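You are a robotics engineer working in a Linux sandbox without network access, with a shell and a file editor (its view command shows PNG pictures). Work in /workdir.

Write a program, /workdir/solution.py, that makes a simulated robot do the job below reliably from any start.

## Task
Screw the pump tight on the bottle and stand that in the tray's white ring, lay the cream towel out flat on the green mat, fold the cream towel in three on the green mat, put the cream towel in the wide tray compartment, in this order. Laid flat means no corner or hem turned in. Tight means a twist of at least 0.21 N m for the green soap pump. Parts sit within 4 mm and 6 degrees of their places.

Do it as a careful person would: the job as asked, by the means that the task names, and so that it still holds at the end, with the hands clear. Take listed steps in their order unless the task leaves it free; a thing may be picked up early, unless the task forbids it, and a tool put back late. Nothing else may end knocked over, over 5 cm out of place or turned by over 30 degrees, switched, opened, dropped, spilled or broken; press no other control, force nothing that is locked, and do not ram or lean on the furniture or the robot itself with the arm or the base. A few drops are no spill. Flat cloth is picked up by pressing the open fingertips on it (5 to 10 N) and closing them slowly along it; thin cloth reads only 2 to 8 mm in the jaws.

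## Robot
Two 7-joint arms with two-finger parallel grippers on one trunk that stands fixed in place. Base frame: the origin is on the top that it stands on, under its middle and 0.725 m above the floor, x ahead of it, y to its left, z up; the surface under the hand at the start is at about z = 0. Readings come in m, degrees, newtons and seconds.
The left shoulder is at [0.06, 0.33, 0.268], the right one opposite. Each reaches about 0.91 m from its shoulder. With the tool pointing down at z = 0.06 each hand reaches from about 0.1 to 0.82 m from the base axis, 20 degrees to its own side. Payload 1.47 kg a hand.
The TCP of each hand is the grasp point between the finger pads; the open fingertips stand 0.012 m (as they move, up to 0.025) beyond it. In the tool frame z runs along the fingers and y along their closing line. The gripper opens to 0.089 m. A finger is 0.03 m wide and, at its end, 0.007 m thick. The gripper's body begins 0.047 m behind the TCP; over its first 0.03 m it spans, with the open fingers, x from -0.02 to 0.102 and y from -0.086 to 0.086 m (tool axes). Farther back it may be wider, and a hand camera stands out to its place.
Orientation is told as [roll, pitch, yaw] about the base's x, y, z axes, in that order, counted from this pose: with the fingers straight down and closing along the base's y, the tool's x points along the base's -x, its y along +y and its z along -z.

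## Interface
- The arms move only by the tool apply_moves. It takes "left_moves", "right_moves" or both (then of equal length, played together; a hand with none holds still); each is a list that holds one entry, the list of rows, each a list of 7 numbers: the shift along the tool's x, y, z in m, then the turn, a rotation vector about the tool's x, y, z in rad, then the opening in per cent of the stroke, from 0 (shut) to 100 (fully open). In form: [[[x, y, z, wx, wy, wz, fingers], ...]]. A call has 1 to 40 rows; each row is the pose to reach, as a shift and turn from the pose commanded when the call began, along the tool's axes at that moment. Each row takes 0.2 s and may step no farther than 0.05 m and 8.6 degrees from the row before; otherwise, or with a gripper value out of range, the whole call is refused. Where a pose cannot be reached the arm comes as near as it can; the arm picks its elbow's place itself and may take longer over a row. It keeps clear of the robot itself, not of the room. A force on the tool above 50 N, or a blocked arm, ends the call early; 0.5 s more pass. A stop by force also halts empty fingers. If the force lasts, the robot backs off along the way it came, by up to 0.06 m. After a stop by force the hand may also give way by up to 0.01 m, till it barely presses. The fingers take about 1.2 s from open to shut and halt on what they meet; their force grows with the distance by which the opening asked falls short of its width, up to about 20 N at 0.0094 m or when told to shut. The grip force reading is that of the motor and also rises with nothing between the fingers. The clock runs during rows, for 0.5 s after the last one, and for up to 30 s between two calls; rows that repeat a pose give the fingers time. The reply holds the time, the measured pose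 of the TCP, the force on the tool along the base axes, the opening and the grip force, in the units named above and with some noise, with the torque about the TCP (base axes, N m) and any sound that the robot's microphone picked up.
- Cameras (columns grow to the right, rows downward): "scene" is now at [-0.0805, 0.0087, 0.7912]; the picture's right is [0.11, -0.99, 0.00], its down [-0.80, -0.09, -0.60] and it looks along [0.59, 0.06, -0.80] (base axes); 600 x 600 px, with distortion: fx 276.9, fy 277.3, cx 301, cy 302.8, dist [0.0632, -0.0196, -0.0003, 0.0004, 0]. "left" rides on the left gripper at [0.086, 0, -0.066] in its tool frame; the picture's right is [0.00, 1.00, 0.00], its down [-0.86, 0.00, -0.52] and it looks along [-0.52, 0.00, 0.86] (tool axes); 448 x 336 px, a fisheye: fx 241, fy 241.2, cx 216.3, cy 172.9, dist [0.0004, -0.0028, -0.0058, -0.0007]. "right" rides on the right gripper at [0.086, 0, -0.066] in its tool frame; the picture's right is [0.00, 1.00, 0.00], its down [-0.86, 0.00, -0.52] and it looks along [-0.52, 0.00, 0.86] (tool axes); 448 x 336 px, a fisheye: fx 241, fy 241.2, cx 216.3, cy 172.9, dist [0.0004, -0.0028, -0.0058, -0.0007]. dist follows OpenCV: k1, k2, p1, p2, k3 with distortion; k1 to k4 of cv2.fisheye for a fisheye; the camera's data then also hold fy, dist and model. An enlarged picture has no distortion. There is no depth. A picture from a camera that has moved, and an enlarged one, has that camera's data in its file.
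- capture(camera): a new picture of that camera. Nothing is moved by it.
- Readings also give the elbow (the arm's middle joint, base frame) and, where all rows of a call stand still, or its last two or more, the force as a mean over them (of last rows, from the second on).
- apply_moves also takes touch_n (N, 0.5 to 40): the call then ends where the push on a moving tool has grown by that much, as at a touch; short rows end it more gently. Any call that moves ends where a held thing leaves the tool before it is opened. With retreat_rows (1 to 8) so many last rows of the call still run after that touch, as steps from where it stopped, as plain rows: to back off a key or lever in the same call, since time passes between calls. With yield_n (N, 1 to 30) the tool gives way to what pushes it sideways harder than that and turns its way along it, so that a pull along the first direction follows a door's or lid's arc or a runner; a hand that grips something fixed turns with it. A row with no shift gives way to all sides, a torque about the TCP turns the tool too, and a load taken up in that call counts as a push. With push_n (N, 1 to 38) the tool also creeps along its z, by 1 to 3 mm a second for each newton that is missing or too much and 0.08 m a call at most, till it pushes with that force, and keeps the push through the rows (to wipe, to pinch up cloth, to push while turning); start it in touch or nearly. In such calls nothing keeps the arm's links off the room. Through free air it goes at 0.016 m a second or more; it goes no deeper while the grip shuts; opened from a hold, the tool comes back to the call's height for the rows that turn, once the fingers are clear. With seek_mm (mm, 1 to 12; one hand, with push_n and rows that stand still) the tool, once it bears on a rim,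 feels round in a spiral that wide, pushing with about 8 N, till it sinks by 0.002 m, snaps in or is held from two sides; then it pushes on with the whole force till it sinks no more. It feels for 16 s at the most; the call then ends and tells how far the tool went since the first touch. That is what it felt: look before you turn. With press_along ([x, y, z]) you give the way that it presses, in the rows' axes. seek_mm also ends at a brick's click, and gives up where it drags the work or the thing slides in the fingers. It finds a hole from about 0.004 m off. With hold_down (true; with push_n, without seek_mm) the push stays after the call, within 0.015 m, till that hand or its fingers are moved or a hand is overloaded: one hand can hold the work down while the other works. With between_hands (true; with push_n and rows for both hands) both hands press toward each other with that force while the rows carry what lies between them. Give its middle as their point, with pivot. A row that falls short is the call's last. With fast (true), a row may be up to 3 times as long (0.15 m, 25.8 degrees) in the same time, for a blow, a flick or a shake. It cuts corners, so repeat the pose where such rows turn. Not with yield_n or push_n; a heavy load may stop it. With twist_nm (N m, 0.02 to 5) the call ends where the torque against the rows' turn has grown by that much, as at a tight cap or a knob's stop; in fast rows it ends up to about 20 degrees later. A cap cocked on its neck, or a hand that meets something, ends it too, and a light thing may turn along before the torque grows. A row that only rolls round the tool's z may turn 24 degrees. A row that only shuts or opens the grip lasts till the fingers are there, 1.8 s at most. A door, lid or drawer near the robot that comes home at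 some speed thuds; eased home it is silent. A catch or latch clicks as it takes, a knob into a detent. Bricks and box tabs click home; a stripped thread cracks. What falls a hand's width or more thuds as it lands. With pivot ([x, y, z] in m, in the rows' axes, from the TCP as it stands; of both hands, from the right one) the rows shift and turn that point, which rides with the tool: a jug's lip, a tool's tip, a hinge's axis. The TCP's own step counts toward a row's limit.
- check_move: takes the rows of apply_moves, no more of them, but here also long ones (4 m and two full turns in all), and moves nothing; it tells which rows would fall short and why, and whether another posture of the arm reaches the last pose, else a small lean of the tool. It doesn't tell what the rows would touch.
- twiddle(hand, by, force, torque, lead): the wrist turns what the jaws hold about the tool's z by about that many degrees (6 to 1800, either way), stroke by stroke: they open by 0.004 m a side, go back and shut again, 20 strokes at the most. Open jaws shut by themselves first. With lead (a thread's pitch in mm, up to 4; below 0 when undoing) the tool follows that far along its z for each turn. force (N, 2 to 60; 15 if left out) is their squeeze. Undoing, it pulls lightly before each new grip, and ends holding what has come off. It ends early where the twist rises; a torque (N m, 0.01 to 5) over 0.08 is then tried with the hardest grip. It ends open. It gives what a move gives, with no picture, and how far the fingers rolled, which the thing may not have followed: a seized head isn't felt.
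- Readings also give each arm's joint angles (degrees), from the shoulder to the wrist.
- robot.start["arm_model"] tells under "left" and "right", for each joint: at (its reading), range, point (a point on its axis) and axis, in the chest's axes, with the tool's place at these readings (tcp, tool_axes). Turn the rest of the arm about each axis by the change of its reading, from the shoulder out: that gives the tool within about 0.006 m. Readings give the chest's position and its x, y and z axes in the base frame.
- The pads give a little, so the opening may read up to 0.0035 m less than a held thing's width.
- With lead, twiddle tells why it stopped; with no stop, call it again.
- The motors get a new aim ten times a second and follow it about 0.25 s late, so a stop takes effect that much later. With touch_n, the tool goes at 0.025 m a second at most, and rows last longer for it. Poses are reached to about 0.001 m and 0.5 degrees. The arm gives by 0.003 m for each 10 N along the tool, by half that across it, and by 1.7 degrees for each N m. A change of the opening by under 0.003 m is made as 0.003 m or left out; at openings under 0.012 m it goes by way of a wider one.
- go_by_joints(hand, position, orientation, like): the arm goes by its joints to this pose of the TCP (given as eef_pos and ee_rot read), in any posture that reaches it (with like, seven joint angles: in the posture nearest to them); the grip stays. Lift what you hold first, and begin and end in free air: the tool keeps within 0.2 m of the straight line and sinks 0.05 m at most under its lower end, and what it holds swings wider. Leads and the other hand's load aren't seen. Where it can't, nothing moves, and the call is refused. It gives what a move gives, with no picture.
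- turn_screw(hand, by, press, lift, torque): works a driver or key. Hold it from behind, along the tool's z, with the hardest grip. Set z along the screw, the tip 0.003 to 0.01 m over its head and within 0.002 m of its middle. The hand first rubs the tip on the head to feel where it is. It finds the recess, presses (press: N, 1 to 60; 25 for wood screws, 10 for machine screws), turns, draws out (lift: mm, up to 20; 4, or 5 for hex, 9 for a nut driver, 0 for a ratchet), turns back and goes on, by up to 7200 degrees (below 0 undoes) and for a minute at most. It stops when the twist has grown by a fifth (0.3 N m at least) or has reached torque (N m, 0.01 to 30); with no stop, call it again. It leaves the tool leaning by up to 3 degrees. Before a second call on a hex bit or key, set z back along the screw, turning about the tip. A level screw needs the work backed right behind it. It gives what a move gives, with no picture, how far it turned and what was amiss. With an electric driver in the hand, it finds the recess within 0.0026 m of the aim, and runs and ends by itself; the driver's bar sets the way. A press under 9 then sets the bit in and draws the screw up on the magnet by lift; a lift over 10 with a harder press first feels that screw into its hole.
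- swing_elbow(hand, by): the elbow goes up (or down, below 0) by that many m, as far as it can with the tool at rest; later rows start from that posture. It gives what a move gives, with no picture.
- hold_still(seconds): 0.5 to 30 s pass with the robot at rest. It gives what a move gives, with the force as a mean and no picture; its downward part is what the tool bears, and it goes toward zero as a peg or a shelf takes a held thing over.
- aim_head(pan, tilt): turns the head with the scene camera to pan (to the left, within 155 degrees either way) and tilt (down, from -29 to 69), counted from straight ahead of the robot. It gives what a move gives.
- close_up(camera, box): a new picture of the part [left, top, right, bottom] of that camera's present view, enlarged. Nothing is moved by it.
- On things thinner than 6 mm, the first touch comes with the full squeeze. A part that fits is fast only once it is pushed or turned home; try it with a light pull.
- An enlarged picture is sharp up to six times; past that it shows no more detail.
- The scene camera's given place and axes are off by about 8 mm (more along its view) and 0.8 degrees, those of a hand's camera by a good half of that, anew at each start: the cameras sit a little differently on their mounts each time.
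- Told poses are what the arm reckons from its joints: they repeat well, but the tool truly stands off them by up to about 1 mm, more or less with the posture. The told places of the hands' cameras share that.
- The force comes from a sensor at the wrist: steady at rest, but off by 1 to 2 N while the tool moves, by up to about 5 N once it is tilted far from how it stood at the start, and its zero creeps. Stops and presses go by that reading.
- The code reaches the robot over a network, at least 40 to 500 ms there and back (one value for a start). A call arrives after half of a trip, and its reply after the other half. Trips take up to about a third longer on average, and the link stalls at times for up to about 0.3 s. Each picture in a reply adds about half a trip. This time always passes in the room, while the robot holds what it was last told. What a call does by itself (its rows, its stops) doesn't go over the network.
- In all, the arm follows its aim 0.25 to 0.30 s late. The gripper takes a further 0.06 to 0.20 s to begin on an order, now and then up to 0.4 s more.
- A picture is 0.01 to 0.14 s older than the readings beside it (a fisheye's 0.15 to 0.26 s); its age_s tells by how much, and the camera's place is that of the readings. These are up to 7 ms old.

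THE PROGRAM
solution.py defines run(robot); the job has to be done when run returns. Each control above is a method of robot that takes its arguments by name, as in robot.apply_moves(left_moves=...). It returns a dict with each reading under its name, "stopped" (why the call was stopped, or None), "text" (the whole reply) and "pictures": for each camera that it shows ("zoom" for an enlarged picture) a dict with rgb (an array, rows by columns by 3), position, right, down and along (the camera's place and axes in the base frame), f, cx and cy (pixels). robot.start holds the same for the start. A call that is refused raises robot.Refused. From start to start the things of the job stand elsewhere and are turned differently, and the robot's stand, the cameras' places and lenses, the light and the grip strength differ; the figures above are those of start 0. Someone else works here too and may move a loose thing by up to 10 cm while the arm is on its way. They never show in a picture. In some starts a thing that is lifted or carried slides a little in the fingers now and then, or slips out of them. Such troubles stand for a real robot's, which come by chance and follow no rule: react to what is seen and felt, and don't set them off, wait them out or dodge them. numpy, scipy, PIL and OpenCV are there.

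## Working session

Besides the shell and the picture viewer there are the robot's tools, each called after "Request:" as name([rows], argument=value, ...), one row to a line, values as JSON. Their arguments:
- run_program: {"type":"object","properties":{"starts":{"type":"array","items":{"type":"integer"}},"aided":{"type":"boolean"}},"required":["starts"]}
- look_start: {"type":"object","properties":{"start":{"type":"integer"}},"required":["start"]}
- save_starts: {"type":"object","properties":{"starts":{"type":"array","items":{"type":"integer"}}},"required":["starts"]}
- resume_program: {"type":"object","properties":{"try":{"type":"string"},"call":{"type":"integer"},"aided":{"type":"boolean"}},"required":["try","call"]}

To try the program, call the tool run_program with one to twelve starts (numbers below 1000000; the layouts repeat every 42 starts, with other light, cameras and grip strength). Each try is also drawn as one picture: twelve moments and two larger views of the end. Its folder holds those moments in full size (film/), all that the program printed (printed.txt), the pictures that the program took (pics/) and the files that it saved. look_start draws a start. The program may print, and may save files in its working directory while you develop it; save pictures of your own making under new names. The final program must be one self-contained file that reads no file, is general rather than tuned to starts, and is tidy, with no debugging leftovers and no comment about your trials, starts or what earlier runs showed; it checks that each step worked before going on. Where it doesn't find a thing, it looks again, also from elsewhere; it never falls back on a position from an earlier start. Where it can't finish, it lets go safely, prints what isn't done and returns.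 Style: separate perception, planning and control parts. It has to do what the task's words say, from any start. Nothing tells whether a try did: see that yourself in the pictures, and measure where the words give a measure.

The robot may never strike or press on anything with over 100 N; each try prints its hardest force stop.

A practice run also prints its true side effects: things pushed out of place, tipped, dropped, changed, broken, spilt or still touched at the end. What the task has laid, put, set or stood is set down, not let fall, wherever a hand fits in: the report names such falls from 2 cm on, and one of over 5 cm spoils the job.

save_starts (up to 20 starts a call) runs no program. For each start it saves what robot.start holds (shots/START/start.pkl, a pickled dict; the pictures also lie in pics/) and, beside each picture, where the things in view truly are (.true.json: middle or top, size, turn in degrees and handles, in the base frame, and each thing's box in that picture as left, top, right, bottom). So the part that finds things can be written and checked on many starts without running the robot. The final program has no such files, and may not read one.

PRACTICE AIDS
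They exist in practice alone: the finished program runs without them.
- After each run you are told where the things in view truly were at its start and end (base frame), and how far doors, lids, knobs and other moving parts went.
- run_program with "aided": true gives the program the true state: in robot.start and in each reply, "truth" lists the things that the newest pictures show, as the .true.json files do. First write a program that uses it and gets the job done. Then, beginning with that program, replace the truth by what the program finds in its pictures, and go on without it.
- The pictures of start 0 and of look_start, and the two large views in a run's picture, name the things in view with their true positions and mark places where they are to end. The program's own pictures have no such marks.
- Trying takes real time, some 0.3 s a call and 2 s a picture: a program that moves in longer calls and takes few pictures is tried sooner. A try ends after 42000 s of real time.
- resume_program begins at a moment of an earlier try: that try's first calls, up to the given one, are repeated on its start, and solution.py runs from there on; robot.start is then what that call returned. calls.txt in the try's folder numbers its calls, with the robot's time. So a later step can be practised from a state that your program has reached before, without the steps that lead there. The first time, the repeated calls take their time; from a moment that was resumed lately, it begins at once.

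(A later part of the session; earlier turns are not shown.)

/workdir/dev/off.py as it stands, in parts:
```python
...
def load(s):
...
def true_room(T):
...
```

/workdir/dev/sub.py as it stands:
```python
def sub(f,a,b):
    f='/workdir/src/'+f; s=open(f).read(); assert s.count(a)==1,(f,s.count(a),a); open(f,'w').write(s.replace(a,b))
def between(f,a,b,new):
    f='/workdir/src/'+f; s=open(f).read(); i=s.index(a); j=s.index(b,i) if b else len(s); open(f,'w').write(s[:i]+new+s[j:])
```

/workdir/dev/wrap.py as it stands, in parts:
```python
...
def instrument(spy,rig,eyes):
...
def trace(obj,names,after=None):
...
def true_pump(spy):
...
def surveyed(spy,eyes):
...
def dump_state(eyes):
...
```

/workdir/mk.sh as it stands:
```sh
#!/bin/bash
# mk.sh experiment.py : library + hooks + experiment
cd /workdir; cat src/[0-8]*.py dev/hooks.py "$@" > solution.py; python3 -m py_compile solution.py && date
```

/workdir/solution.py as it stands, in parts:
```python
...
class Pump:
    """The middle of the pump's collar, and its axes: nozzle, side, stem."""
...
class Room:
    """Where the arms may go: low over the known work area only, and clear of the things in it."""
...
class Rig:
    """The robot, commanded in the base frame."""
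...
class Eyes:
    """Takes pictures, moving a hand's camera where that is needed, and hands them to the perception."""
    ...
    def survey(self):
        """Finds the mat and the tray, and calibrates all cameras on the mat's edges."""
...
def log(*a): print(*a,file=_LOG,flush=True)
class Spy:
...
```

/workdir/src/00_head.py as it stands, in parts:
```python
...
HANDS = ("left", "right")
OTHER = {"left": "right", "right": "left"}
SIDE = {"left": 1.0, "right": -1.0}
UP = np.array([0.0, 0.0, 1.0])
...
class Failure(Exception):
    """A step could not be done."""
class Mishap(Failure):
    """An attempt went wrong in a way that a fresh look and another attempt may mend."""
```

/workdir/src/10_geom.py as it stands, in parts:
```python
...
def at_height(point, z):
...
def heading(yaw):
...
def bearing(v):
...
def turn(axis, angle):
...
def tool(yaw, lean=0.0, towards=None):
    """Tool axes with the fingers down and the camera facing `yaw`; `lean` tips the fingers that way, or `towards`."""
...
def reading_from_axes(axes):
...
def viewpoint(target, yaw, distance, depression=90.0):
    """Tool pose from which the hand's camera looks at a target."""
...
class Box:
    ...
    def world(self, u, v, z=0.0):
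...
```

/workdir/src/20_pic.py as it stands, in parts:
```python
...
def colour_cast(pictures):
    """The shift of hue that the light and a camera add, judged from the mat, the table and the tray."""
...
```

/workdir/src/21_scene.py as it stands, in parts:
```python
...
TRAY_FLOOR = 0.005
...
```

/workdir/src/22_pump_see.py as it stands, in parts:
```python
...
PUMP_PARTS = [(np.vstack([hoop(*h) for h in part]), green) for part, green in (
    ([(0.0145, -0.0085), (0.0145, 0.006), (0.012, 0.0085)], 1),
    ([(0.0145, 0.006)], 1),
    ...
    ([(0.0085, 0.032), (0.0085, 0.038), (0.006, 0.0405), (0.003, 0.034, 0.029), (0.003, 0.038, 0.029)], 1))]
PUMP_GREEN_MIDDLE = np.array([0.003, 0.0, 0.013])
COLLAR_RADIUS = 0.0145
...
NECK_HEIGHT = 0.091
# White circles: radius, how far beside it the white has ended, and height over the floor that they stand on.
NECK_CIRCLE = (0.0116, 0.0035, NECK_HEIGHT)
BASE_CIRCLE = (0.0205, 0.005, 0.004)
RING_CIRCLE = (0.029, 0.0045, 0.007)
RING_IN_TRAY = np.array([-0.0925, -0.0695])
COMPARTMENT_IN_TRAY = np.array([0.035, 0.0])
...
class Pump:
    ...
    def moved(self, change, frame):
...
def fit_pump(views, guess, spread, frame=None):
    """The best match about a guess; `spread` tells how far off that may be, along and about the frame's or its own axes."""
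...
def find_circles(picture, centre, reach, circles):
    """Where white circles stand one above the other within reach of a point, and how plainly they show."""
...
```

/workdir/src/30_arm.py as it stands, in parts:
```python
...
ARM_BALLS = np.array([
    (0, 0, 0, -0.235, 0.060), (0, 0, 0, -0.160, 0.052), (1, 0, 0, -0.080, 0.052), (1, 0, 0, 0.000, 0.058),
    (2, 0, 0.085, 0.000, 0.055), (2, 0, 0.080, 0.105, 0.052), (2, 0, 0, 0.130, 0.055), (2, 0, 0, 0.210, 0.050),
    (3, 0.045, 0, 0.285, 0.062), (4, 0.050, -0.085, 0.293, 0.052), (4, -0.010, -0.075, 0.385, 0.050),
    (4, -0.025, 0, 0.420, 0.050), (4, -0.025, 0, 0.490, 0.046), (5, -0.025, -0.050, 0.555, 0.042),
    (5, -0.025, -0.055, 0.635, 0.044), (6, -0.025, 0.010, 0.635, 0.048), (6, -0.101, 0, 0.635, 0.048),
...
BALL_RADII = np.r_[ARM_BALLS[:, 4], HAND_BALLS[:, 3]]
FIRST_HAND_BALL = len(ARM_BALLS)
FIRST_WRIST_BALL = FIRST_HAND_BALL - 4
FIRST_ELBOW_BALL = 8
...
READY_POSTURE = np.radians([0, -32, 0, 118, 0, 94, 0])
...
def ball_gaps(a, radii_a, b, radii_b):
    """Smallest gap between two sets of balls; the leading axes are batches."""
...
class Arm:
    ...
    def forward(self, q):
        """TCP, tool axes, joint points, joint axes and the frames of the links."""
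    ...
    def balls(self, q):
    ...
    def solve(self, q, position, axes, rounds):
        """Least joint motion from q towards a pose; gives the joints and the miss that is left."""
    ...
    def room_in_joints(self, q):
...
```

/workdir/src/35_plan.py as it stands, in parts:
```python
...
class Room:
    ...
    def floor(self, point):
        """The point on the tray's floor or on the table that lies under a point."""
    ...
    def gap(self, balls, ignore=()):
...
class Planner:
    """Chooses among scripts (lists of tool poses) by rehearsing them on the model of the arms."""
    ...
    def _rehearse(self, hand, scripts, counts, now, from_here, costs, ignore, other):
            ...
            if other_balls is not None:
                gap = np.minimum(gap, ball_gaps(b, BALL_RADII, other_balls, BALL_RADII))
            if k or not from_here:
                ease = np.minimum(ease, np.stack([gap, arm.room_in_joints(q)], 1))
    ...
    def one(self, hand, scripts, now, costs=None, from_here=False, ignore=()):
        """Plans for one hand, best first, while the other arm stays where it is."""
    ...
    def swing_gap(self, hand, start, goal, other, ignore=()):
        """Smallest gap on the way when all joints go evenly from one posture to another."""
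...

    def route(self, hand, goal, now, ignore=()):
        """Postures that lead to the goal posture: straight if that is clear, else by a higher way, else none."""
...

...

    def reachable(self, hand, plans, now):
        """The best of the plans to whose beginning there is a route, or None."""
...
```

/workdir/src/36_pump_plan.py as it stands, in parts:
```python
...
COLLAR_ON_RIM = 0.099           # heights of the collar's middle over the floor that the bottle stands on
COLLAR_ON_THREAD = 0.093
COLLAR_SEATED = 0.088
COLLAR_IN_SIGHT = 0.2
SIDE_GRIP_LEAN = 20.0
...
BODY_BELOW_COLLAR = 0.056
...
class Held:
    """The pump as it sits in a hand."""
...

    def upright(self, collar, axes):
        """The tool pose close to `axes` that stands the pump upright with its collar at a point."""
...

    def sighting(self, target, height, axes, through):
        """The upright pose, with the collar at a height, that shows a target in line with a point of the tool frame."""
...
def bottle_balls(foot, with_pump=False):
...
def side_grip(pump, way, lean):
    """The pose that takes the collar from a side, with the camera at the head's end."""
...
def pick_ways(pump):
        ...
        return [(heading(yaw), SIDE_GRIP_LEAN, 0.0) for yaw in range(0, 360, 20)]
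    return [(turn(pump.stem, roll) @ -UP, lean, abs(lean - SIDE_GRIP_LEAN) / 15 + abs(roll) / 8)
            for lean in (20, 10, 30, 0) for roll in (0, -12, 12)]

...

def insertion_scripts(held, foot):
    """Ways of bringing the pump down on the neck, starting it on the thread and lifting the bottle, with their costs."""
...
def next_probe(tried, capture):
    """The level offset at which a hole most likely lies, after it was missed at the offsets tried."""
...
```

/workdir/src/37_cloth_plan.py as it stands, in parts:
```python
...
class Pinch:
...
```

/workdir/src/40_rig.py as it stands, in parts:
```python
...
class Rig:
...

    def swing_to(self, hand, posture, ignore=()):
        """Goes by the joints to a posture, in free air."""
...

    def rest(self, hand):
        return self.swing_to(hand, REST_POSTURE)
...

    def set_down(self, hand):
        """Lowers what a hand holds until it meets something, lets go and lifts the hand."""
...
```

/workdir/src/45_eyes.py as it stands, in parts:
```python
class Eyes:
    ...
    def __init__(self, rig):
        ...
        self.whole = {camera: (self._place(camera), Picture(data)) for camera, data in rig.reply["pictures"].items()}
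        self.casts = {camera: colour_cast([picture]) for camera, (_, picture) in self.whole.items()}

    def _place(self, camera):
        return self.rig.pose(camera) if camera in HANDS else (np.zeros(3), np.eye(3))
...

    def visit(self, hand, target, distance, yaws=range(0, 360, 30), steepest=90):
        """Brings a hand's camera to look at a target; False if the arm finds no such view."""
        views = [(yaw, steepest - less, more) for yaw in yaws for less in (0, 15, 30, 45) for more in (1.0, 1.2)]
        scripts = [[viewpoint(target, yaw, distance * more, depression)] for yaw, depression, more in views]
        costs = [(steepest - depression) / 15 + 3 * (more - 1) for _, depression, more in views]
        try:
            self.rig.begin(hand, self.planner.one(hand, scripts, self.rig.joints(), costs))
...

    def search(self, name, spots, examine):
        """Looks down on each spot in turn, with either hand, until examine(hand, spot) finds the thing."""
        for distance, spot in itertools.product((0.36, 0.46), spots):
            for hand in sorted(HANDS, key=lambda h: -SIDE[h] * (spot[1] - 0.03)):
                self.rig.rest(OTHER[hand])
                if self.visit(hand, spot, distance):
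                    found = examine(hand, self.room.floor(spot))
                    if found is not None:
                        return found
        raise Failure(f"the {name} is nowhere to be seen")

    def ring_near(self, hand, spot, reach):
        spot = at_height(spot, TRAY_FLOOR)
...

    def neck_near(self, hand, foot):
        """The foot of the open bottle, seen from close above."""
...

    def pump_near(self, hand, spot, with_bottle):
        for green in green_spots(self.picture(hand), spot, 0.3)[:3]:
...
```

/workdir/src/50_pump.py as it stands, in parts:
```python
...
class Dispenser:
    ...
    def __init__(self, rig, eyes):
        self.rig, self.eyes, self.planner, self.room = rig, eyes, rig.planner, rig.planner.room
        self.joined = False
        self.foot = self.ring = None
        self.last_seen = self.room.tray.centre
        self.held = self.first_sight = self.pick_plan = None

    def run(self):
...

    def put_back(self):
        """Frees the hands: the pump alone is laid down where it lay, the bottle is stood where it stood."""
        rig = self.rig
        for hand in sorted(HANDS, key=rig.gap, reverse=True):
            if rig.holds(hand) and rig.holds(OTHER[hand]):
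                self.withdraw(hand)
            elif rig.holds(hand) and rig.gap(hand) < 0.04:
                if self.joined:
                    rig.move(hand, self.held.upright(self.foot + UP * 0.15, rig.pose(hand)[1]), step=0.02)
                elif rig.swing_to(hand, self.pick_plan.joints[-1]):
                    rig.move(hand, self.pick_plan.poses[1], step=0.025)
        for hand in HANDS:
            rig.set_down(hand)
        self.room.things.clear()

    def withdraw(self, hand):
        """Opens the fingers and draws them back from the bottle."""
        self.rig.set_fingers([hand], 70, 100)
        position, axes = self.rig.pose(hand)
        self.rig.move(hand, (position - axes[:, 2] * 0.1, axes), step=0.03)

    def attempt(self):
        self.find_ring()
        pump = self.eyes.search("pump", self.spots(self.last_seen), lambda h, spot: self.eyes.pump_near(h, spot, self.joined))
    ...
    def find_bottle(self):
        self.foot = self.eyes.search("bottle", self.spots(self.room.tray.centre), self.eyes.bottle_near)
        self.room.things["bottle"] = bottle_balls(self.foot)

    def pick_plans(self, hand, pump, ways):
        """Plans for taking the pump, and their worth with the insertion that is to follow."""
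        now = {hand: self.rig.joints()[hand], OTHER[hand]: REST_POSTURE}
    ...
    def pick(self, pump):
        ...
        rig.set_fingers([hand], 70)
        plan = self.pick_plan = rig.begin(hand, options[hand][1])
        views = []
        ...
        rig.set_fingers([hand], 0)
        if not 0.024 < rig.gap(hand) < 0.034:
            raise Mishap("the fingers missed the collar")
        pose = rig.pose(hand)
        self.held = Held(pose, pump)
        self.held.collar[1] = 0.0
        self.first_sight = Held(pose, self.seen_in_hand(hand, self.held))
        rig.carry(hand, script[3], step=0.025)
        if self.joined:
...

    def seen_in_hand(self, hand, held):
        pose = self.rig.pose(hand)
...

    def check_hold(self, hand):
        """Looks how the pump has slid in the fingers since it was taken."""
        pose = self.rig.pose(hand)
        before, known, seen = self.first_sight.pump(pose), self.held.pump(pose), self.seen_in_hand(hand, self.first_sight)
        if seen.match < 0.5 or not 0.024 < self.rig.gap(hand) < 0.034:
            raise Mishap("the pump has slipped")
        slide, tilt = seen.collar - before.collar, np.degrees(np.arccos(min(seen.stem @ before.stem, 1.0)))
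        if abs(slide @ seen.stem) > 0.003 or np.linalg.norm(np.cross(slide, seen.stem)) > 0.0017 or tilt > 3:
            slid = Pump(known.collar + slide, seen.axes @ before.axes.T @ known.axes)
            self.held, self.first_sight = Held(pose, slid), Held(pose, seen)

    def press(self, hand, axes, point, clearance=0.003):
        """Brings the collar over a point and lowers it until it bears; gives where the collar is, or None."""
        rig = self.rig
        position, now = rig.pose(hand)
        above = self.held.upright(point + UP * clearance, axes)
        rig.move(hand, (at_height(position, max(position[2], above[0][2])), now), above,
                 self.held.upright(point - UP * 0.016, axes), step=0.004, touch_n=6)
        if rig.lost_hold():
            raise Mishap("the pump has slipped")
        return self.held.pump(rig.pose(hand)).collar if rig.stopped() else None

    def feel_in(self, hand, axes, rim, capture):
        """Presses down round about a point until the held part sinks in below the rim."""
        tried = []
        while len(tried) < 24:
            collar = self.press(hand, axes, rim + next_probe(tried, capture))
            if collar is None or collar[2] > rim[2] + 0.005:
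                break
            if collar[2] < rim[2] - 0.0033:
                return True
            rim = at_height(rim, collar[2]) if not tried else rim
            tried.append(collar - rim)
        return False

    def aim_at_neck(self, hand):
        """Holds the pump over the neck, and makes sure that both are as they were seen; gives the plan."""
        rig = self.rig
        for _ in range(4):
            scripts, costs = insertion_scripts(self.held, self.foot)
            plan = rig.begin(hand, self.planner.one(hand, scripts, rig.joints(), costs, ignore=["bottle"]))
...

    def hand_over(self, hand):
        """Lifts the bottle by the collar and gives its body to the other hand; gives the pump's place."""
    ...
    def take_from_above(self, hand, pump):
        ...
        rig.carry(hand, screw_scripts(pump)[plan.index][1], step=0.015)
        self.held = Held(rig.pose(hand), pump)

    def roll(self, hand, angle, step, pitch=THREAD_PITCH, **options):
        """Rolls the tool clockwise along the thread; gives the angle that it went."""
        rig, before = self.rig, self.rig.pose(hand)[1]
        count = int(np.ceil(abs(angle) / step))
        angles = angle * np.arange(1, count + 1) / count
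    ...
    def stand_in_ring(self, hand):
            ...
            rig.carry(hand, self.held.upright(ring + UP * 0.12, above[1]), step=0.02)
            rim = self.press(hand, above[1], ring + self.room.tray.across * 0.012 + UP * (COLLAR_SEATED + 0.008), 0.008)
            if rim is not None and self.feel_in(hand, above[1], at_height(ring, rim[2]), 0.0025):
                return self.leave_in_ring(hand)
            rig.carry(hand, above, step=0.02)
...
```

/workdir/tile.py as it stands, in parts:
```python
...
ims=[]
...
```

```bash
cd /workdir; cat > /tmp/g1.py <<'E'
exec(open('/workdir/dev/off.py').read())
st,T=load(12); pl=Planner(st,true_room(T)); d=pickle.load(open('runs/018_start12/c048.pkl','rb')); J=d['joints']
A=pl.arms['left']; B=pl.arms['right'].balls(J['right'][None])[0]
for z in (0.1438,0.130,0.10,0.08,0.035):
    q,m=A.solve(J['left'][None],np.array([[0.2279,-0.2976,z]]),d['pose']['left'][1][None],10)
    b=A.balls(q)[0]; G=np.linalg.norm(b[:,None]-B[None],axis=-1)-BALL_RADII[:,None]-BALL_RADII[None]
    idx=np.dstack(np.unravel_index(np.argsort(G.ravel())[:5],G.shape))[0]
    print(z,[(int(i),int(j),round(G[i,j],3)) for i,j in idx])
print(B[:8],b[-10:])
# distance pump->bases over layouts
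for s in range(42):
    st,T=load(s); P=T.get('green soap pump')
    if not P: continue
    c=np.array(P['centre']); t=T['washstand tray']
    a=heading(P['yaw']+90); a*=np.sign(a@heading(t['yaw'])); col=c+0.034*a; cam=col+a*0.1
    dd=min(np.linalg.norm(cam[:2]-[0.06,y]) for y in(0.33,-0.33)); 
    if dd<0.17 or np.linalg.norm(cam[:2])<0.15: print(s,round(dd,3),round(np.linalg.norm(cam[:2]),3))
E
python3 /tmp/g1.py; cat /tmp/t5.py
```

```text
0.1438 [(21, 2, np.float64(0.019)), (21, 3, np.float64(0.02)), (21, 4, np.float64(0.048)), (20, 3, np.float64(0.049)), (20, 2, np.float64(0.062))]
0.13 [(21, 2, np.float64(0.015)), (21, 3, np.float64(0.027)), (20, 3, np.float64(0.052)), (21, 4, np.float64(0.054)), (21, 1, np.float64(0.056))]
0.1 [(21, 2, np.float64(0.014)), (21, 1, np.float64(0.036)), (21, 3, np.float64(0.047)), (20, 2, np.float64(0.052)), (15, 4, np.float64(0.064))]
0.08 [(21, 2, np.float64(0.019)), (21, 1, np.float64(0.025)), (20, 2, np.float64(0.052)), (15, 4, np.float64(0.056)), (21, 3, np.float64(0.062))]
0.035 [(21, 1, np.float64(0.014)), (21, 0, np.float64(0.034)), (21, 2, np.float64(0.043)), (15, 4, np.float64(0.045)), (20, 1, np.float64(0.054))]
[[ 0.0604 -0.3301  0.033 ]
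 [ 0.0604 -0.3301  0.108 ]
 [ 0.0604 -0.3301  0.188 ]
 [ 0.0604 -0.3301  0.268 ]
 [ 0.0614 -0.2451  0.268 ]
 [ 0.0057 -0.2494  0.357 ]
 [-0.0085 -0.3293  0.3782]
 [-0.0509 -0.3287  0.4461]] [[ 0.2338 -0.2963  0.2822]
 [ 0.2321 -0.2967  0.2123]
 [ 0.2309 -0.2969  0.16  ]
 [ 0.2297 -0.2972  0.11  ]
 [ 0.1844 -0.3116  0.1311]
 [ 0.1496 -0.3226  0.11  ]
 [ 0.2143 -0.2496  0.0971]
 [ 0.2445 -0.3449  0.0969]
 [ 0.2208 -0.2737  0.055 ]
 [ 0.2359 -0.3213  0.055 ]]
11 0.263 0.105
12 0.073 0.354
30 0.146 0.416
39 0.158 0.354
exec(open('/workdir/dev/off.py').read())
import time,warnings; warnings.filterwarnings('ignore')
def tpump(T):
    P=T['green soap pump']; c=np.array(P['centre']); a=heading(P['yaw']+90); a=a*np.sign(a@heading(T['washstand tray']['yaw']))
    n=np.cross(a,UP); return Pump(c+0.032*a,np.column_stack([n,np.cross(a,n),a]))
def first(pl,h,plans,now,ign=()):
    for k,p in enumerate(plans[:1]+plans[1:24:4]):
        r=pl.route(h,p.joints[0],now,ign)
        if r: return p,f'r{k}/{len(r)}'
    return None,'NOROUTE'
for s in map(int,sys.argv[1:]):
    st,T=load(s)
    if 'green soap pump' not in T or 'ribbed bottle' not in T: print(s,'no truth'); continue
    room=true_room(T); pl=Planner(st,room); pump=tpump(T); foot=at_height(T['ribbed bottle']['centre'],0.005); room.things['bottle']=bottle_balls(foot); ring=room.tray.world(*RING_IN_TRAY,0.005)
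    now={h:REST_POSTURE for h in HANDS}; out=[]; t0=time.time(); ways=pick_ways(pump); best=None
    for h in HANDS:
        pk=pl.one(h,[pick_script(pump,*w[:2]) for w in ways],now,[w[2] for w in ways])
        if not pk: out.append(h[0]+' nopick'); continue
        p,r=first(pl,h,pk,now)
        if not p: out.append(h[0]+' '+r); continue
        held=Held(p.poses[2],pump); sc,co=insertion_scripts(held,foot); n2={**now,h:p.joints[-1]}; ins=pl.one(h,sc,n2,co,ignore=['bottle']); i,r2=first(pl,h,ins,n2)
        out.append(f'{h[0]} pick{p.index} {p.merit:.1f} {r} ins '+(f'{i.index} {i.merit:.1f} {r2}' if i else 'NONE'))
        if i and (best is None or p.merit+i.merit>best[0]): best=(p.merit+i.merit,h,held,i)
    if best:
        _,h,held,ins=best; room.things.clear(); arm=pl.arms[h]; o=OTHER[h]
        q=ins.joints[np.argmin(np.linalg.norm(arm.forward(ins.joints)[0]-ins.poses[4][0],axis=1))]
        t1=time.time(); pp=plan_handover(pl,h,held,ins.poses[4],{h:q,o:REST_POSTURE}); t1=time.time()-t1
        if pp:
            pp={h:pp[0],o:pp[1]}
            r3=first(pl,o,[pp[o]],{h:pp[h].joints[pp[h].stops[2]],o:REST_POSTURE})[1]
            pm=held.pump(pp[h].poses[2]); n3={k:pp[k].joints[-1] for k in HANDS}; room.things['bottle']=bottle_balls(pm.collar-UP*COLLAR_ON_THREAD,True)
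            scr,r4=first(pl,h,pl.one(h,screw_scripts(pm),n3,ignore=['bottle']),n3); room.things.clear()
            if not scr: print(s,' | '.join(out),'SCREW NOROUTE'); continue
            n4={**n3,h:scr.joints[2]}; g=ring_grip(pl,h,scr.poses[1],pm,ring,n4); h2=Held(g,pm); out.append('lean %.0f'%np.degrees(np.arccos(-g[1][2,2].clip(-1,1))))
            rr=[pl.one(h,[[scr.poses[k]]+x for x in ring_scripts(h2,ring)],{h:scr.joints[j],o:REST_POSTURE},from_here=True) for k,j in((1,2),(3,-1))]+[pl.one(h,ring_scripts(h2,ring),now)]
            out.append(f'=> {h[0]} spot {pm.collar.round(2)} turn{pp[h].index} way{pp[o].index*15} {pp[h].merit:.1f} {r3} screw {scr.merit:.1f} {r4} ring {[len(r) for r in rr]} ({t1:.0f}s)')
        else: out.append('NO HANDOVER')
    print(s,' | '.join(out),flush=True)
```

```bash
cd /workdir; python3 - <<'E'
exec(open('/workdir/dev/sub.py').read())
f='22_pump_see.py'
between(f,"    ([(0.0145, -0.0085)","PUMP_GREEN_MIDDLE",'''    ([(0.0147, -0.0086), (0.0147, 0.0061), (0.0122, 0.0086)], 1),
    ([(0.0147, 0.0061)], 1),
    ([(0.0089, 0.0086), (0.0089, 0.0117)], 0),
    ([(0.0066, 0.0244), (0.0066, 0.0335)], 1),
    ([(0.0086, 0.0325), (0.0086, 0.0386), (0.0061, 0.0411), (0.003, 0.0345, 0.0295), (0.003, 0.0386, 0.0295)], 1))]
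''')
between(f,"NECK_CIRCLE = ","RING_CIRCLE",'''NECK_CIRCLES = [(0.011, 0.0022, NECK_HEIGHT), (0.013, 0.003, 0.0745)]
BOTTLE_CIRCLES = NECK_CIRCLES + [(0.0205, 0.005, 0.004)]
''')
f='35_plan.py'
sub(f,'''                gap = np.minimum(gap, ball_gaps(b, BALL_RADII, other_balls, BALL_RADII))
''','''                gap = np.minimum(gap, ball_gaps(b, BALL_RADII, other_balls, KEPT_RADII))
''')
between(f,"    def route(self","    def reachable",'''    def route(self, hand, goal, now, ignore=(), detour=False):
        """Postures that lead to the goal posture: straight if that is clear, else by a higher way, else none."""
        arm, start, other = self.arms[hand], now[hand], now[OTHER[hand]]
        if not detour and self.swing_gap(hand, start, goal, other, ignore) > 0.012:
            return [goal]
        ends = np.array([start, goal])
        tcp, axes = arm.forward(ends)[:2]
        raised, _ = arm.solve(ends, np.column_stack([tcp[:, :2], np.maximum(tcp[:, 2] + 0.05, 0.36)]), axes, 12)
        raised = np.where(arm.room_in_joints(raised)[:, None] > 0, raised, ends)
        rests = [np.r_[READY_POSTURE[:6], roll] for roll in (0.0, np.clip(start[6], -2, 2), np.clip(goal[6], -2, 2))]
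        routes = [] if detour else [[], [raised[0]], [raised[1]], [raised[0], raised[1]]]
        routes += [[rest] for rest in rests] + [[raised[0], rest, raised[1]] for rest in rests]
        gaps = np.array([min(self.swing_gap(hand, a, b, other, ignore) for a, b in zip([start] + stops, stops + [goal]))
                         for stops in routes])
        best = np.argmax(np.minimum(gaps, 0.015) - 0.001 * np.array([len(stops) for stops in routes]))
        return routes[best] + [goal] if gaps[best] > min(0.0, self.swing_gap(hand, start, start, other, ignore)) - 0.003 else []

    def legs(self, hand, start, goal):
        """Postures on the even way from one to another, so many that the tool goes fairly straight between them."""
        for count in range(1, 6):
            way = self.arms[hand].forward(np.linspace(start, goal, 8 * count + 1))[0]
            parts = [way[8 * k:8 * k + 9] for k in range(count)]
            if all(np.linalg.norm(part - np.linspace(part[0], part[-1], 9), axis=1).max() < 0.16
                   and part[:, 2].min() > part[[0, -1], 2].min() - 0.035 for part in parts):
                break
        return np.linspace(start, goal, count + 1)[1:]

''')
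f='30_arm.py'
sub(f,"FIRST_HAND_BALL = len(ARM_BALLS)\n","KEPT_RADII = BALL_RADII + 0.017 * (np.arange(len(BALL_RADII)) < 4)          # as the other arm has to keep off them\nFIRST_HAND_BALL = len(ARM_BALLS)\n")
f='40_rig.py'
between(f,"    def swing_to(self","    def rest(self",'''    def in_reach(self, scripts):
        """Whether the robot itself expects to get through these poses."""
        rows = {hand + "_moves": [self._rows(hand, poses, self.grip[hand])] for hand, poses in scripts.items()}
        try:
            return "fall short" not in self.robot.check_move(**rows)["text"]
        except self.robot.Refused:
            return True

    def _swing(self, hand, posture):
        for q in self.planner.legs(hand, self.joints()[hand], posture):
            tcp, axes = self.planner.arms[hand].forward(q[None])[:2]
            try:
                self.reply = self.robot.go_by_joints(hand=hand, position=tcp[0].tolist(), like=np.degrees(q).tolist(),
                                                     orientation=reading_from_axes(axes[0]).tolist())
            except self.robot.Refused:
                return False
            if self.stopped():
                raise Mishap(self.stopped())
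        return True

    def swing_to(self, hand, posture, ignore=()):
        """Goes by the joints to a posture, in free air."""
        if np.abs(posture - self.joints()[hand]).max() < 0.02:
            return True
        for detour in (False, True):
            route = self.planner.route(hand, posture, self.joints(), ignore, detour)
            if not route or all(self._swing(hand, q) for q in route):
                return bool(route)
        return False

    def begin(self, hand, plans, ignore=(), check=True):
        """Brings the hand to the first pose of the best plan that it can go through with, and gives that plan."""
        for plan in plans[:1] + plans[1:24:4]:
            if self.swing_to(hand, plan.joints[0], ignore):
                if not check or len(plan.poses) == 1 or self.in_reach({hand: plan.poses[1:]}):
                    return plan
        raise Mishap(f"the {hand} arm finds no way")

''')
between(f,"    def set_down(self",None,'''    def set_down(self, hand, lowest=0.02):
        """Lowers what a hand holds until it meets something, lets go and lifts the hand."""
        if self.holds(hand):
            position, axes = self.pose(hand)
            self.move(hand, (at_height(position, lowest), axes), step=0.003, touch_n=2.5)
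        self.set_fingers([hand], 50, 100)
        position, axes = self.pose(hand)
        if position[2] < 0.2:
            back = position - axes[:, 2] * 0.06
            self.move(hand, (back, axes), (at_height(back, max(back[2], 0.22)), axes), step=0.03)


''')
f='45_eyes.py'
sub(f,'''    def visit(self, hand, target, distance, yaws=range(0, 360, 30), steepest=90):''','''    def visit(self, hand, target, distance, yaws=range(0, 360, 30), slants=(0, 15, 30, 45)):''')
sub(f,'''        views = [(yaw, steepest - less, more) for yaw in yaws for less in (0, 15, 30, 45) for more in (1.0, 1.2)]
        scripts = [[viewpoint(target, yaw, distance * more, depression)] for yaw, depression, more in views]
        costs = [(steepest - depression) / 15 + 3 * (more - 1) for _, depression, more in views]
''','''        views = list(itertools.product(yaws, slants, (1.0, 1.2)))
        scripts = [[viewpoint(target, yaw, distance * more, 90 - slant)] for yaw, slant, more in views]
        costs = [slant / 15 + 3 * (more - 1) for _, slant, more in views]
''')
between(f,"    def search(self","    def ring_near",'''    def search(self, name, spots, examine):
        """Looks down on each spot in turn, with either hand, until examine(hand, spot) finds the thing."""
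        for distance, spot in itertools.product((0.36, 0.46), spots):
            for hand in sorted(HANDS, key=lambda h: self.glare[h] - self.rig.holds(h) - SIDE[h] * (spot[1] - 0.03)):
                self.rig.rest(OTHER[hand])
                if self.visit(hand, spot, distance):
                    found = examine(hand, self.room.floor(spot))
                    if found is not None:
                        return found
        raise Failure(f"the {name} is nowhere to be seen")

''')
between(f,"    def neck_near","    def pump_near",'''    def neck_near(self, hand, foot, circles=NECK_CIRCLES, least=0.35):
        """The foot of the open bottle, seen from close above."""
        foot = self.room.floor(foot)
        foot, plain = find_circles(self.picture(hand, foot + UP * NECK_HEIGHT, 0.04), foot, 0.018, circles)
        return foot if plain > least else None

    def bottle_near(self, hand, spot):
        foot, plain = find_circles(self.picture(hand, spot, 0.19), spot, 0.17, BOTTLE_CIRCLES)
        if plain < 0.1 or not self.visit(hand, foot + UP * NECK_HEIGHT, 0.22):
            return None
        first, facing = self.neck_near(hand, foot), bearing(-self.rig.pose(hand)[1][:, 0])
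        if first is None or not self.visit(hand, first + UP * NECK_HEIGHT, 0.22, facing + np.array([180, 150, 210]), (0, 15)):
            return first
        second = self.neck_near(hand, first)
        return None if second is None else (first + second) / 2

''')
sub(f,'''        self.casts = {camera: colour_cast([picture]) for camera, (_, picture) in self.whole.items()}
''','''        self.casts = {camera: colour_cast([picture]) for camera, (_, picture) in self.whole.items()}
        self.glare = {camera: 20 * np.mean(picture.rgb.min(-1) > 245) for camera, (_, picture) in self.whole.items()}
''')
f='36_pump_plan.py'
between(f,"    def upright(self","    def sighting",'''    def pointing(self, stem, collar, axes):
        """The tool pose close to `axes` that gives the pump's stem a direction and puts its collar at a point."""
        axes = Rotation.align_vectors([stem], [axes @ self.axes[:, 2]])[0].as_matrix() @ axes
        return collar - axes @ self.collar, axes

    def upright(self, collar, axes):
        return self.pointing(UP, collar, axes)

''')
sub(f,'''    return [(turn(pump.stem, roll) @ -UP, lean, abs(lean - SIDE_GRIP_LEAN) / 15 + abs(roll) / 8)
            for lean in (20, 10, 30, 0) for roll in (0, -12, 12)]''','''    return [(turn(pump.stem, roll) @ -UP, lean, abs(lean - SIDE_GRIP_LEAN) / 15 + abs(roll) / 8)
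            for lean in (20, 10, 30, 0, -20) for roll in (0, -12, 12)]''')
sub(f,'''def insertion_scripts(held, foot):''','''def lay_down_scripts(held, tray, foot):
    """Ways of laying the pump in the tray, off the bottle, so that it is easily taken again."""
    scripts = []
    for side, yaw in itertools.product((-0.085, 0.0, 0.085), range(0, 360, 45)):
        stem = heading(tray.yaw + yaw)
        middle = tray.world(COMPARTMENT_IN_TRAY[0], side, TRAY_FLOOR + COLLAR_RADIUS)
        if np.linalg.norm(middle - foot) > 0.11:
            pose = held.pointing(stem, middle + stem * 0.015, tool(bearing(-stem)))
            again = side_grip(held.pump(pose), -UP, SIDE_GRIP_LEAN)
            scripts.append([(pose[0] + UP * 0.16, pose[1]), (pose[0] + UP * 0.02, pose[1]), again])
    return scripts


def insertion_scripts(held, foot):''')
f='50_pump.py'
sub(f,"        self.held = self.first_sight = self.pick_plan = None\n","        self.held = None\n")
between(f,"    def put_back(self","    def withdraw",'''    def put_back(self):
        """Frees the hands: the pump alone is laid in the tray, the bottle is stood where it stood."""
        rig = self.rig
        for hand in sorted(HANDS, key=rig.gap, reverse=True):
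            if rig.holds(hand) and rig.holds(OTHER[hand]):
                self.withdraw(hand)
            elif not rig.holds(hand):
                rig.set_down(hand)
        for hand in filter(rig.holds, HANDS):
            rig.rest(OTHER[hand])
            if self.joined or rig.gap(hand) > 0.04:
                offset = rig.pose(hand)[0] - self.held.pump(rig.pose(hand)).collar if rig.gap(hand) < 0.04 else -UP * BODY_BELOW_COLLAR
                scripts = [[(self.foot + UP * height + turn(UP, yaw) @ offset, turn(UP, yaw) @ rig.pose(hand)[1])
                            for height in (0.2, COLLAR_ON_THREAD + 0.015)] for yaw in range(0, 360, 20)]
            else:
                scripts = lay_down_scripts(self.held, self.room.tray, self.foot)
            plan = rig.begin(hand, self.planner.one(hand, scripts, rig.joints()))
            rig.move(hand, plan.poses[1], step=0.02)
            self.last_seen = plan.poses[1][0]
            rig.set_down(hand, plan.poses[1][0][2] - 0.03)
        self.room.things.clear()

''')
sub(f,'''        self.foot = self.eyes.search("bottle", self.spots(self.room.tray.centre), self.eyes.bottle_near)
        self.room.things["bottle"] = bottle_balls(self.foot)
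''','''        self.foot = self.eyes.search("bottle", self.spots(self.room.tray.centre), self.eyes.bottle_near)
        self.room.things["bottle"] = bottle_balls(self.foot)
        for hand in filter(self.rig.holds, HANDS):
            self.rig.rest(OTHER[hand])
''')
sub(f,"plan = self.pick_plan = rig.begin","plan = rig.begin")
sub(f,'''        pose = rig.pose(hand)
        self.held = Held(pose, pump)
        self.held.collar[1] = 0.0
        self.first_sight = Held(pose, self.seen_in_hand(hand, self.held))
''','')
sub(f,'''        if not 0.024 < rig.gap(hand) < 0.034:
            raise Mishap("the fingers missed the collar")
''','''        self.held = Held(rig.pose(hand), pump)
        self.held.collar[1] = 0.0
        if not 0.024 < rig.gap(hand) < 0.034:
            rig.set_fingers([hand], 70)
            raise Mishap("the fingers missed the collar")
''')
between(f,"    def seen_in_hand","    def hand_over",'''    def check_hold(self, hand):
        """Looks how the pump sits in the fingers; False if it has slid since it was last seen."""
        pose = self.rig.pose(hand)
        seen = known = self.held.pump(pose)
        view, closing = self.eyes.pump_view(hand, known), pose[1][:, 1]
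        frame = np.column_stack([closing, np.cross(known.stem, closing), known.stem])
        for _ in range(2):
            seen = fit_pump([view], seen, IN_HAND_SPREAD, frame)
        if seen.match < 0.55 or not 0.024 < self.rig.gap(hand) < 0.031:
            raise Mishap("the pump has slipped")
        slide = frame.T @ (seen.collar - known.collar)
        tilt = np.degrees(np.arctan2(seen.stem @ frame[:, 1], seen.stem @ known.stem))
        firm = abs(tilt) < 2.5 and abs(slide[1]) < 0.002 and abs(slide[2]) < 0.005
        change = np.r_[0.0, slide[1:], -tilt, 0.0, 0.0] * (0.5 if firm else 1.0)
        change[5] = bearing(known.axes.T @ seen.nozzle)
        self.held = Held(pose, known.moved(change * [0, 0, 0, 0, 0, 1], frame).moved(change * [1, 1, 1, 1, 1, 0], frame))
        return firm

    def press(self, hand, axes, point, clearance=0.003, force=6.0):
        """Brings the collar over a point and lowers it until it bears; gives where the collar is, or None."""
        rig = self.rig
        position, now = rig.pose(hand)
        above = self.held.upright(point + UP * clearance, axes)
        rig.move(hand, (at_height(position, max(position[2], above[0][2])), now), above,
                 self.held.upright(point - UP * 0.016, axes), step=0.004, touch_n=force)
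        if rig.lost_hold():
            raise Mishap("the pump has slipped")
        return self.held.pump(rig.pose(hand)).collar if rig.stopped() else None

    def feel_in(self, hand, axes, centre, aside, capture, tried, count):
        """Feels for a rim's height beside its centre, then presses round about until the held part sinks in."""
        rim = self.press(hand, axes, centre + aside, 0.008, 3.0)
        if rim is None or abs(rim[2] - centre[2]) > 0.008:
            return False
        centre = at_height(centre, rim[2])
        for _ in range(count):
            collar = self.press(hand, axes, centre + next_probe(tried, capture))
            if collar is None or collar[2] > centre[2] + 0.005:
                break
            if collar[2] < centre[2] - 0.0033:
                return True
            tried.append(collar - centre)
        return False

    def aim_at_neck(self, hand):
        """Holds the pump over the neck, and makes sure that both are as they were seen; gives the plan."""
        rig = self.rig
        for _ in range(3):
            scripts, costs = insertion_scripts(self.held, self.foot)
            plan = rig.begin(hand, self.planner.one(hand, scripts, rig.joints(), costs, ignore=["bottle"]))
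            rig.carry(hand, plan.poses[1], step=0.02, rest=2)
            if not self.check_hold(hand):
                scripts = [[rig.pose(hand)] + script[1:] for script in insertion_scripts(self.held, self.foot)[0]]
                if not self.planner.one(hand, [scripts[plan.index]], rig.joints(), from_here=True, ignore=["bottle"]):
                    continue
                rig.carry(hand, scripts[plan.index][1], step=0.02, rest=2)
                self.check_hold(hand)
            foot, before = self.eyes.neck_near(hand, self.foot, BOTTLE_CIRCLES, 0.2), self.foot
            if self.confirmed or (foot is not None and np.linalg.norm(foot - before) < 0.005):
                self.confirmed = False
                return plan
            rig.carry(hand, plan.poses[0])
            self.find_bottle()
            self.confirmed = np.linalg.norm(self.foot - before) < 0.005
        raise Mishap("the bottle's neck is not to be seen under the pump")

    def seat(self, hand, axes):
        """With the tube in the neck, presses the collar down on the thread."""
        tried = []
        for _ in range(3):
            sunk = self.feel_in(hand, axes, self.foot + UP * COLLAR_ON_RIM, axes[:, 1] * 0.004, 0.001, tried, 8)
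            self.rig.settle(hand)
            if not self.check_hold(hand):
                tried = []
            elif sunk or not tried:
                return sunk
        return False

    def insert(self, hand):
        """Lowers the pump into the neck, presses its collar on the thread and starts it."""
        rig = self.rig
        for again in (True, True, False):
            plan = self.aim_at_neck(hand)
            axes = plan.poses[2][1]
            rig.carry(hand, self.held.upright(self.foot + UP * COLLAR_IN_SIGHT, axes), step=0.01)
            if (rig.move(hand, self.held.upright(self.foot + UP * (COLLAR_ON_RIM + 0.01), axes), step=0.005, touch_n=3.5)
                    and self.seat(hand, axes)):
                self.joined = True
                del self.room.things["bottle"]
                pump = self.held.pump(rig.pose(hand))
                rig.carry(hand, self.held.upright(pump.collar - UP * 0.0005, plan.poses[4][1]), step_angle=4)
                return
            position, now = rig.pose(hand)
            rig.carry(hand, (at_height(position, plan.poses[0][0][2]), now), step=0.015)
            if again:
                self.find_bottle()
        raise Mishap("the pump does not go into the bottle")

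''')
sub(f,'''        self.joined = False
        self.foot = self.ring = None''','''        self.joined = self.confirmed = False
        self.foot = self.ring = None''')
sub(f,'''            rim = self.press(hand, above[1], ring + self.room.tray.across * 0.012 + UP * (COLLAR_SEATED + 0.008), 0.008)
            if rim is not None and self.feel_in(hand, above[1], at_height(ring, rim[2]), 0.0025):
''','''            if self.feel_in(hand, above[1], ring + UP * (COLLAR_SEATED + 0.007), self.room.tray.across * 0.012, 0.0025, [], 12):
''')
sub(f,'''            self.joined = False
            rig.move(holder, theirs[0], grip=100)
''','''            self.joined = False
            self.room.things["bottle"] = bottle_balls(self.foot)
            rig.move(holder, theirs[0], grip=100)
''')
E
grep -n "Mishap\|begin(" src/45_eyes.py; grep -h "ENTER feel_in" -B3 runs/018_start2/log.txt runs/018_start39/log.txt runs/018_start58/log.txt | cut -c1-170
```

```text
43:            self.rig.begin(hand, self.planner.one(hand, scripts, self.rig.joints(), costs))
44:        except Mishap:
LEAVE find_circles ([ 0.3755 -0.253   0.005 ],0.2907)
#79 apply  t=120.2/501 r p=[0.37,-0.2425,0.2109] r=[0.2,70.1,120.2] F=[-2.4,2.7,-0.9] T=[-0.3,-0.14,0.14] g=0.0289/24.4
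#80 apply {'touch_n': 3.5} t=124.8/518 r p=[0.371,-0.2432,0.1183] r=[-0.9,69.9,119.0] F=[-2.4,2.5,-0.8] T=[-0.28,-0.13,0.16] g=0.0289/23.7
ENTER feel_in (right,[..],[ 0.3777 -0.2551  0.104 ],0.001)
--
#135 apply  t=236.9/979 r p=[0.2398,-0.3735,0.1392] r=[-0.1,-22.3,160.0] F=[0.0,-0.4,0.0] T=[0.08,-0.02,-0.04] g=0.0289/24.0
#136 apply {'touch_n': 6} t=239.5/991 r p=[0.2423,-0.3618,0.118] r=[-0.1,-22.3,160.0] F=[0.1,0.0,0.7] T=[0.05,0.07,-0.01] g=0.0289/23.7
      >> ["stopped in row 10 (right hand): the force on the tool changed by as much as was asked; the commanded pose now lies on the row's line, as far along as the tool 
ENTER feel_in (right,[..],[ 0.2341 -0.3716  0.1029],0.0025)
--
LEAVE find_circles ([ 0.3448 -0.3899  0.005 ],0.3517)
#62 apply  t=92.8/366 l p=[0.3386,-0.3784,0.2113] r=[-1.3,70.0,118.7] F=[-0.5,-0.2,0.0] T=[0.0,-0.01,0.08] g=0.0288/28.0
#63 apply {'touch_n': 3.5} t=97.2/386 l p=[0.3387,-0.3783,0.1181] r=[-0.3,69.6,119.7] F=[-0.4,-0.3,-0.5] T=[-0.04,-0.04,0.07] g=0.0288/28.0
ENTER feel_in (left,[..],[ 0.3458 -0.3902  0.104 ],0.001)
--
#122 apply  t=207.9/870 l p=[0.4593,-0.2469,0.1417] r=[0.1,0.0,60.2] F=[0.0,-0.7,-0.4] T=[0.1,0.01,0.02] g=0.0288/28.3
#123 apply {'touch_n': 6} t=210.6/880 l p=[0.46,-0.2592,0.1187] r=[0.1,0.0,60.2] F=[-0.3,-0.5,0.5] T=[0.08,-0.05,0.02] g=0.0288/27.7
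      >> ["stopped in row 11 (left hand): the force on the tool changed by as much as was asked; the commanded pose now lies on the row's line, as far along as the tool g
ENTER feel_in (left,[..],[ 0.4593 -0.2465  0.1029],0.0025)
--
LEAVE find_circles ([ 0.2534 -0.2985  0.005 ],0.3356)
#73 apply  t=106.6/411 r p=[0.2522,-0.2854,0.2127] r=[-0.1,70.1,104.6] F=[0.0,0.0,-0.2] T=[-0.04,0.0,-0.01] g=0.0288/28.0
#74 apply {'touch_n': 3.5} t=111.1/426 r p=[0.2502,-0.2872,0.1176] r=[0.0,70.1,105.2] F=[-0.3,0.0,0.0] T=[0.0,0.0,0.03] g=0.0288/28.1
ENTER feel_in (right,[..],[ 0.2549 -0.3003  0.104 ],0.001)
--
#121 apply  t=205.8/815 r p=[0.3579,-0.4516,0.1407] r=[0.0,0.2,100.3] F=[0.2,0.0,0.5] T=[0.0,0.03,-0.01] g=0.0288/27.8
#122 apply {'touch_n': 6} t=208.4/823 r p=[0.3455,-0.4482,0.1202] r=[0.3,-0.5,99.8] F=[-0.1,0.2,1.2] T=[0.01,0.04,-0.01] g=0.0288/28.0
      >> ["stopped in row 10 (right hand): the force on the tool changed by as much as was asked; the commanded pose now lies on the row's line, as far along as the tool 
ENTER feel_in (right,[..],[ 0.3571 -0.4515  0.1046],0.0025)
```

```bash
cd /workdir; python3 - <<'E'
exec(open('/workdir/dev/sub.py').read())
f='50_pump.py'
between(f,"        change = np.r_[0.0, slide","        return firm",'''        share, roll = 0.5 if firm else 1.0, turn(known.stem, bearing(known.axes.T @ seen.nozzle))
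        self.held = Held(pose, Pump(known.collar + frame[:, 1:] @ slide[1:] * share, turn(closing, -tilt * share) @ roll @ known.axes))
''')
between(f,"            self.rig.settle(hand)\n            if not self.check_hold","    def insert(",'''            self.rig.settle(hand)
            firm = self.check_hold(hand)
            if sunk and not firm:
                collar = self.press(hand, axes, self.held.pump(self.rig.pose(hand)).collar, 0.002)
                sunk = collar is not None and collar[2] < self.foot[2] + COLLAR_ON_RIM - 0.0033
            if sunk or (firm and not tried):
                return sunk
            tried = tried if firm else []
        return False

''')
sub(f,"ring + UP * (COLLAR_SEATED + 0.007)","ring + UP * (COLLAR_SEATED + 0.01)")
sub(f,'''            if self.joined or rig.gap(hand) > 0.04:
''','''            if self.joined or rig.gap(hand) > 0.04:
                self.room.things.clear()
''')
E
cat > dev/e10.py <<'E'
def run(robot):
    import os; log(os.getcwd())
    spy=Spy(robot); pl=Planner(robot.start,Room()); rig=Rig(spy,pl); eyes=Eyes(rig)
    try:
        eyes.survey(); surveyed(spy,eyes); dump_state(eyes); instrument(spy,rig,eyes)
        D=Dispenser(rig,eyes)
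        def limit():
            true_pump(spy)
            if spy.n>330: raise RuntimeError('limit')
        trace(D,'put_back find_ring find_bottle pick check_hold feel_in seat insert hand_over take_from_above twist tighten stand_in_ring leave_in_ring',limit)
        trace(globals(),'fit_pump find_circles')
        D.run(); surveyed(spy,eyes); print('pump done',rig.reply['clock'],spy.n)
    except Exception as e: log(_tb.format_exc()); print('EXC',repr(e))
E
./mk.sh dev/wrap.py dev/e10.py; python3 -m pyflakes solution.py 2>/dev/null | head; python3 /tmp/t5.py 12 11 30 39 | cut -c1-250
```

```text
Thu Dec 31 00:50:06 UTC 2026
12 l pick12 0.8 r0/1 ins NONE | r pick12 0.9 r0/1 ins NONE
11 l pick0 3.5 r0/1 ins 6 4.1 r0/1 | r pick0 3.9 r0/1 ins 0 4.2 r0/1 | lean 0 | => r spot [ 0.19 -0.06  0.24] turn0 way225 4.5 r0/1 screw 4.1 r0/2 ring [7, 17, 133] (2s)
30 l pick3 3.0 r0/1 ins 12 3.4 r0/1 | r pick9 1.6 r0/1 ins 8 3.7 r0/1 | lean 0 | => l spot [ 0.4  -0.12  0.24] turn0 way90 3.7 r0/1 screw 4.2 r0/2 ring [11, 7, 88] (1s)
39 l pick0 3.9 r0/1 ins 12 3.6 r0/1 | r pick9 2.1 r0/1 ins 42 3.6 r0/1 | lean 0 | => l spot [ 0.4  -0.12  0.24] turn0 way90 3.9 r0/1 screw 4.2 r0/2 ring [9, 6, 72] (2s)
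```

```bash
cd /workdir; for d in runs/0*; do n=$(grep -c "NOTE\|towel" $d/log.txt 2>/dev/null); [ "${n:-0}" -gt 3 ] && echo $d $n $(grep "   towel" $d/log.txt | awk '{print $(NF-1)}' | tr '\n' ' '); done
```

```text
runs/010_start14 4 0.32 0.11 0.09 0.27
runs/010_start16 4 0.32 0.11 0.1 0.32
runs/010_start18 4 0.31 0.31 0.31 0.31
runs/010_start2 4 0.32 0.12 0.11 0.44
runs/010_start8 4 0.32 0.11 0.1 0.32
runs/010_start9 4 0.31 0.13 0.11 0.34
runs/011_start0 20 0.32 0.28 0.18 0.19 0.44 0.45 0.21 0.18 0.48 0.51
runs/011_start1 20 0.31 0.25 0.23 0.23 0.49 0.52 0.15 0.16 0.79 0.87
runs/011_start11 20 0.31 0.31 0.2 0.2 0.5 0.58 0.17 0.19 0.73 0.79
runs/011_start16 20 0.32 0.24 0.21 0.21 0.45 0.47 0.18 0.19 0.67 0.82
runs/011_start17 20 0.33 0.26 0.18 0.18 0.48 0.48 0.2 0.2 0.35 0.36
runs/011_start2 20 0.32 0.25 0.17 0.18 0.52 0.58 0.16 0.17 0.38 0.41
runs/012_start0 4
runs/012_start1 15
runs/012_start11 14
runs/012_start2 14
runs/012_start29 14
```

```bash
cd /workdir; for s in 1 16 11; do grep "close_up\|capture" runs/011_start$s/log.txt | awk '{print $1,$2,$4}' | tr '\n' ' '; echo; done; F=""; for s in 1 16 11; do for n in $(grep "scene" runs/011_start$s/log.txt | grep -o "^#[0-9]*" | tr -d '#' | tail -5); do F="$F runs/011_start$s/p$(printf %03d $n).png"; done; done; python3 tile.py v/a.png 5 300 $F
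```

```text
#3 close_up 'scene', #5 capture 'right'} #12 close_up 'scene', #14 capture 'left'} #22 close_up 'scene', #27 close_up 'scene', #29 capture 'left'} #37 close_up 'scene', #43 close_up 'scene', 
#3 close_up 'scene', #5 capture 'left'} #12 close_up 'scene', #14 capture 'right'} #22 close_up 'scene', #27 close_up 'scene', #29 capture 'right'} #37 close_up 'scene', #43 close_up 'scene', 
#3 close_up 'scene', #5 capture 'right'} #12 close_up 'scene', #14 capture 'left'} #22 close_up 'scene', #27 close_up 'scene', #29 capture 'left'} #37 close_up 'scene', #43 close_up 'scene', 
```

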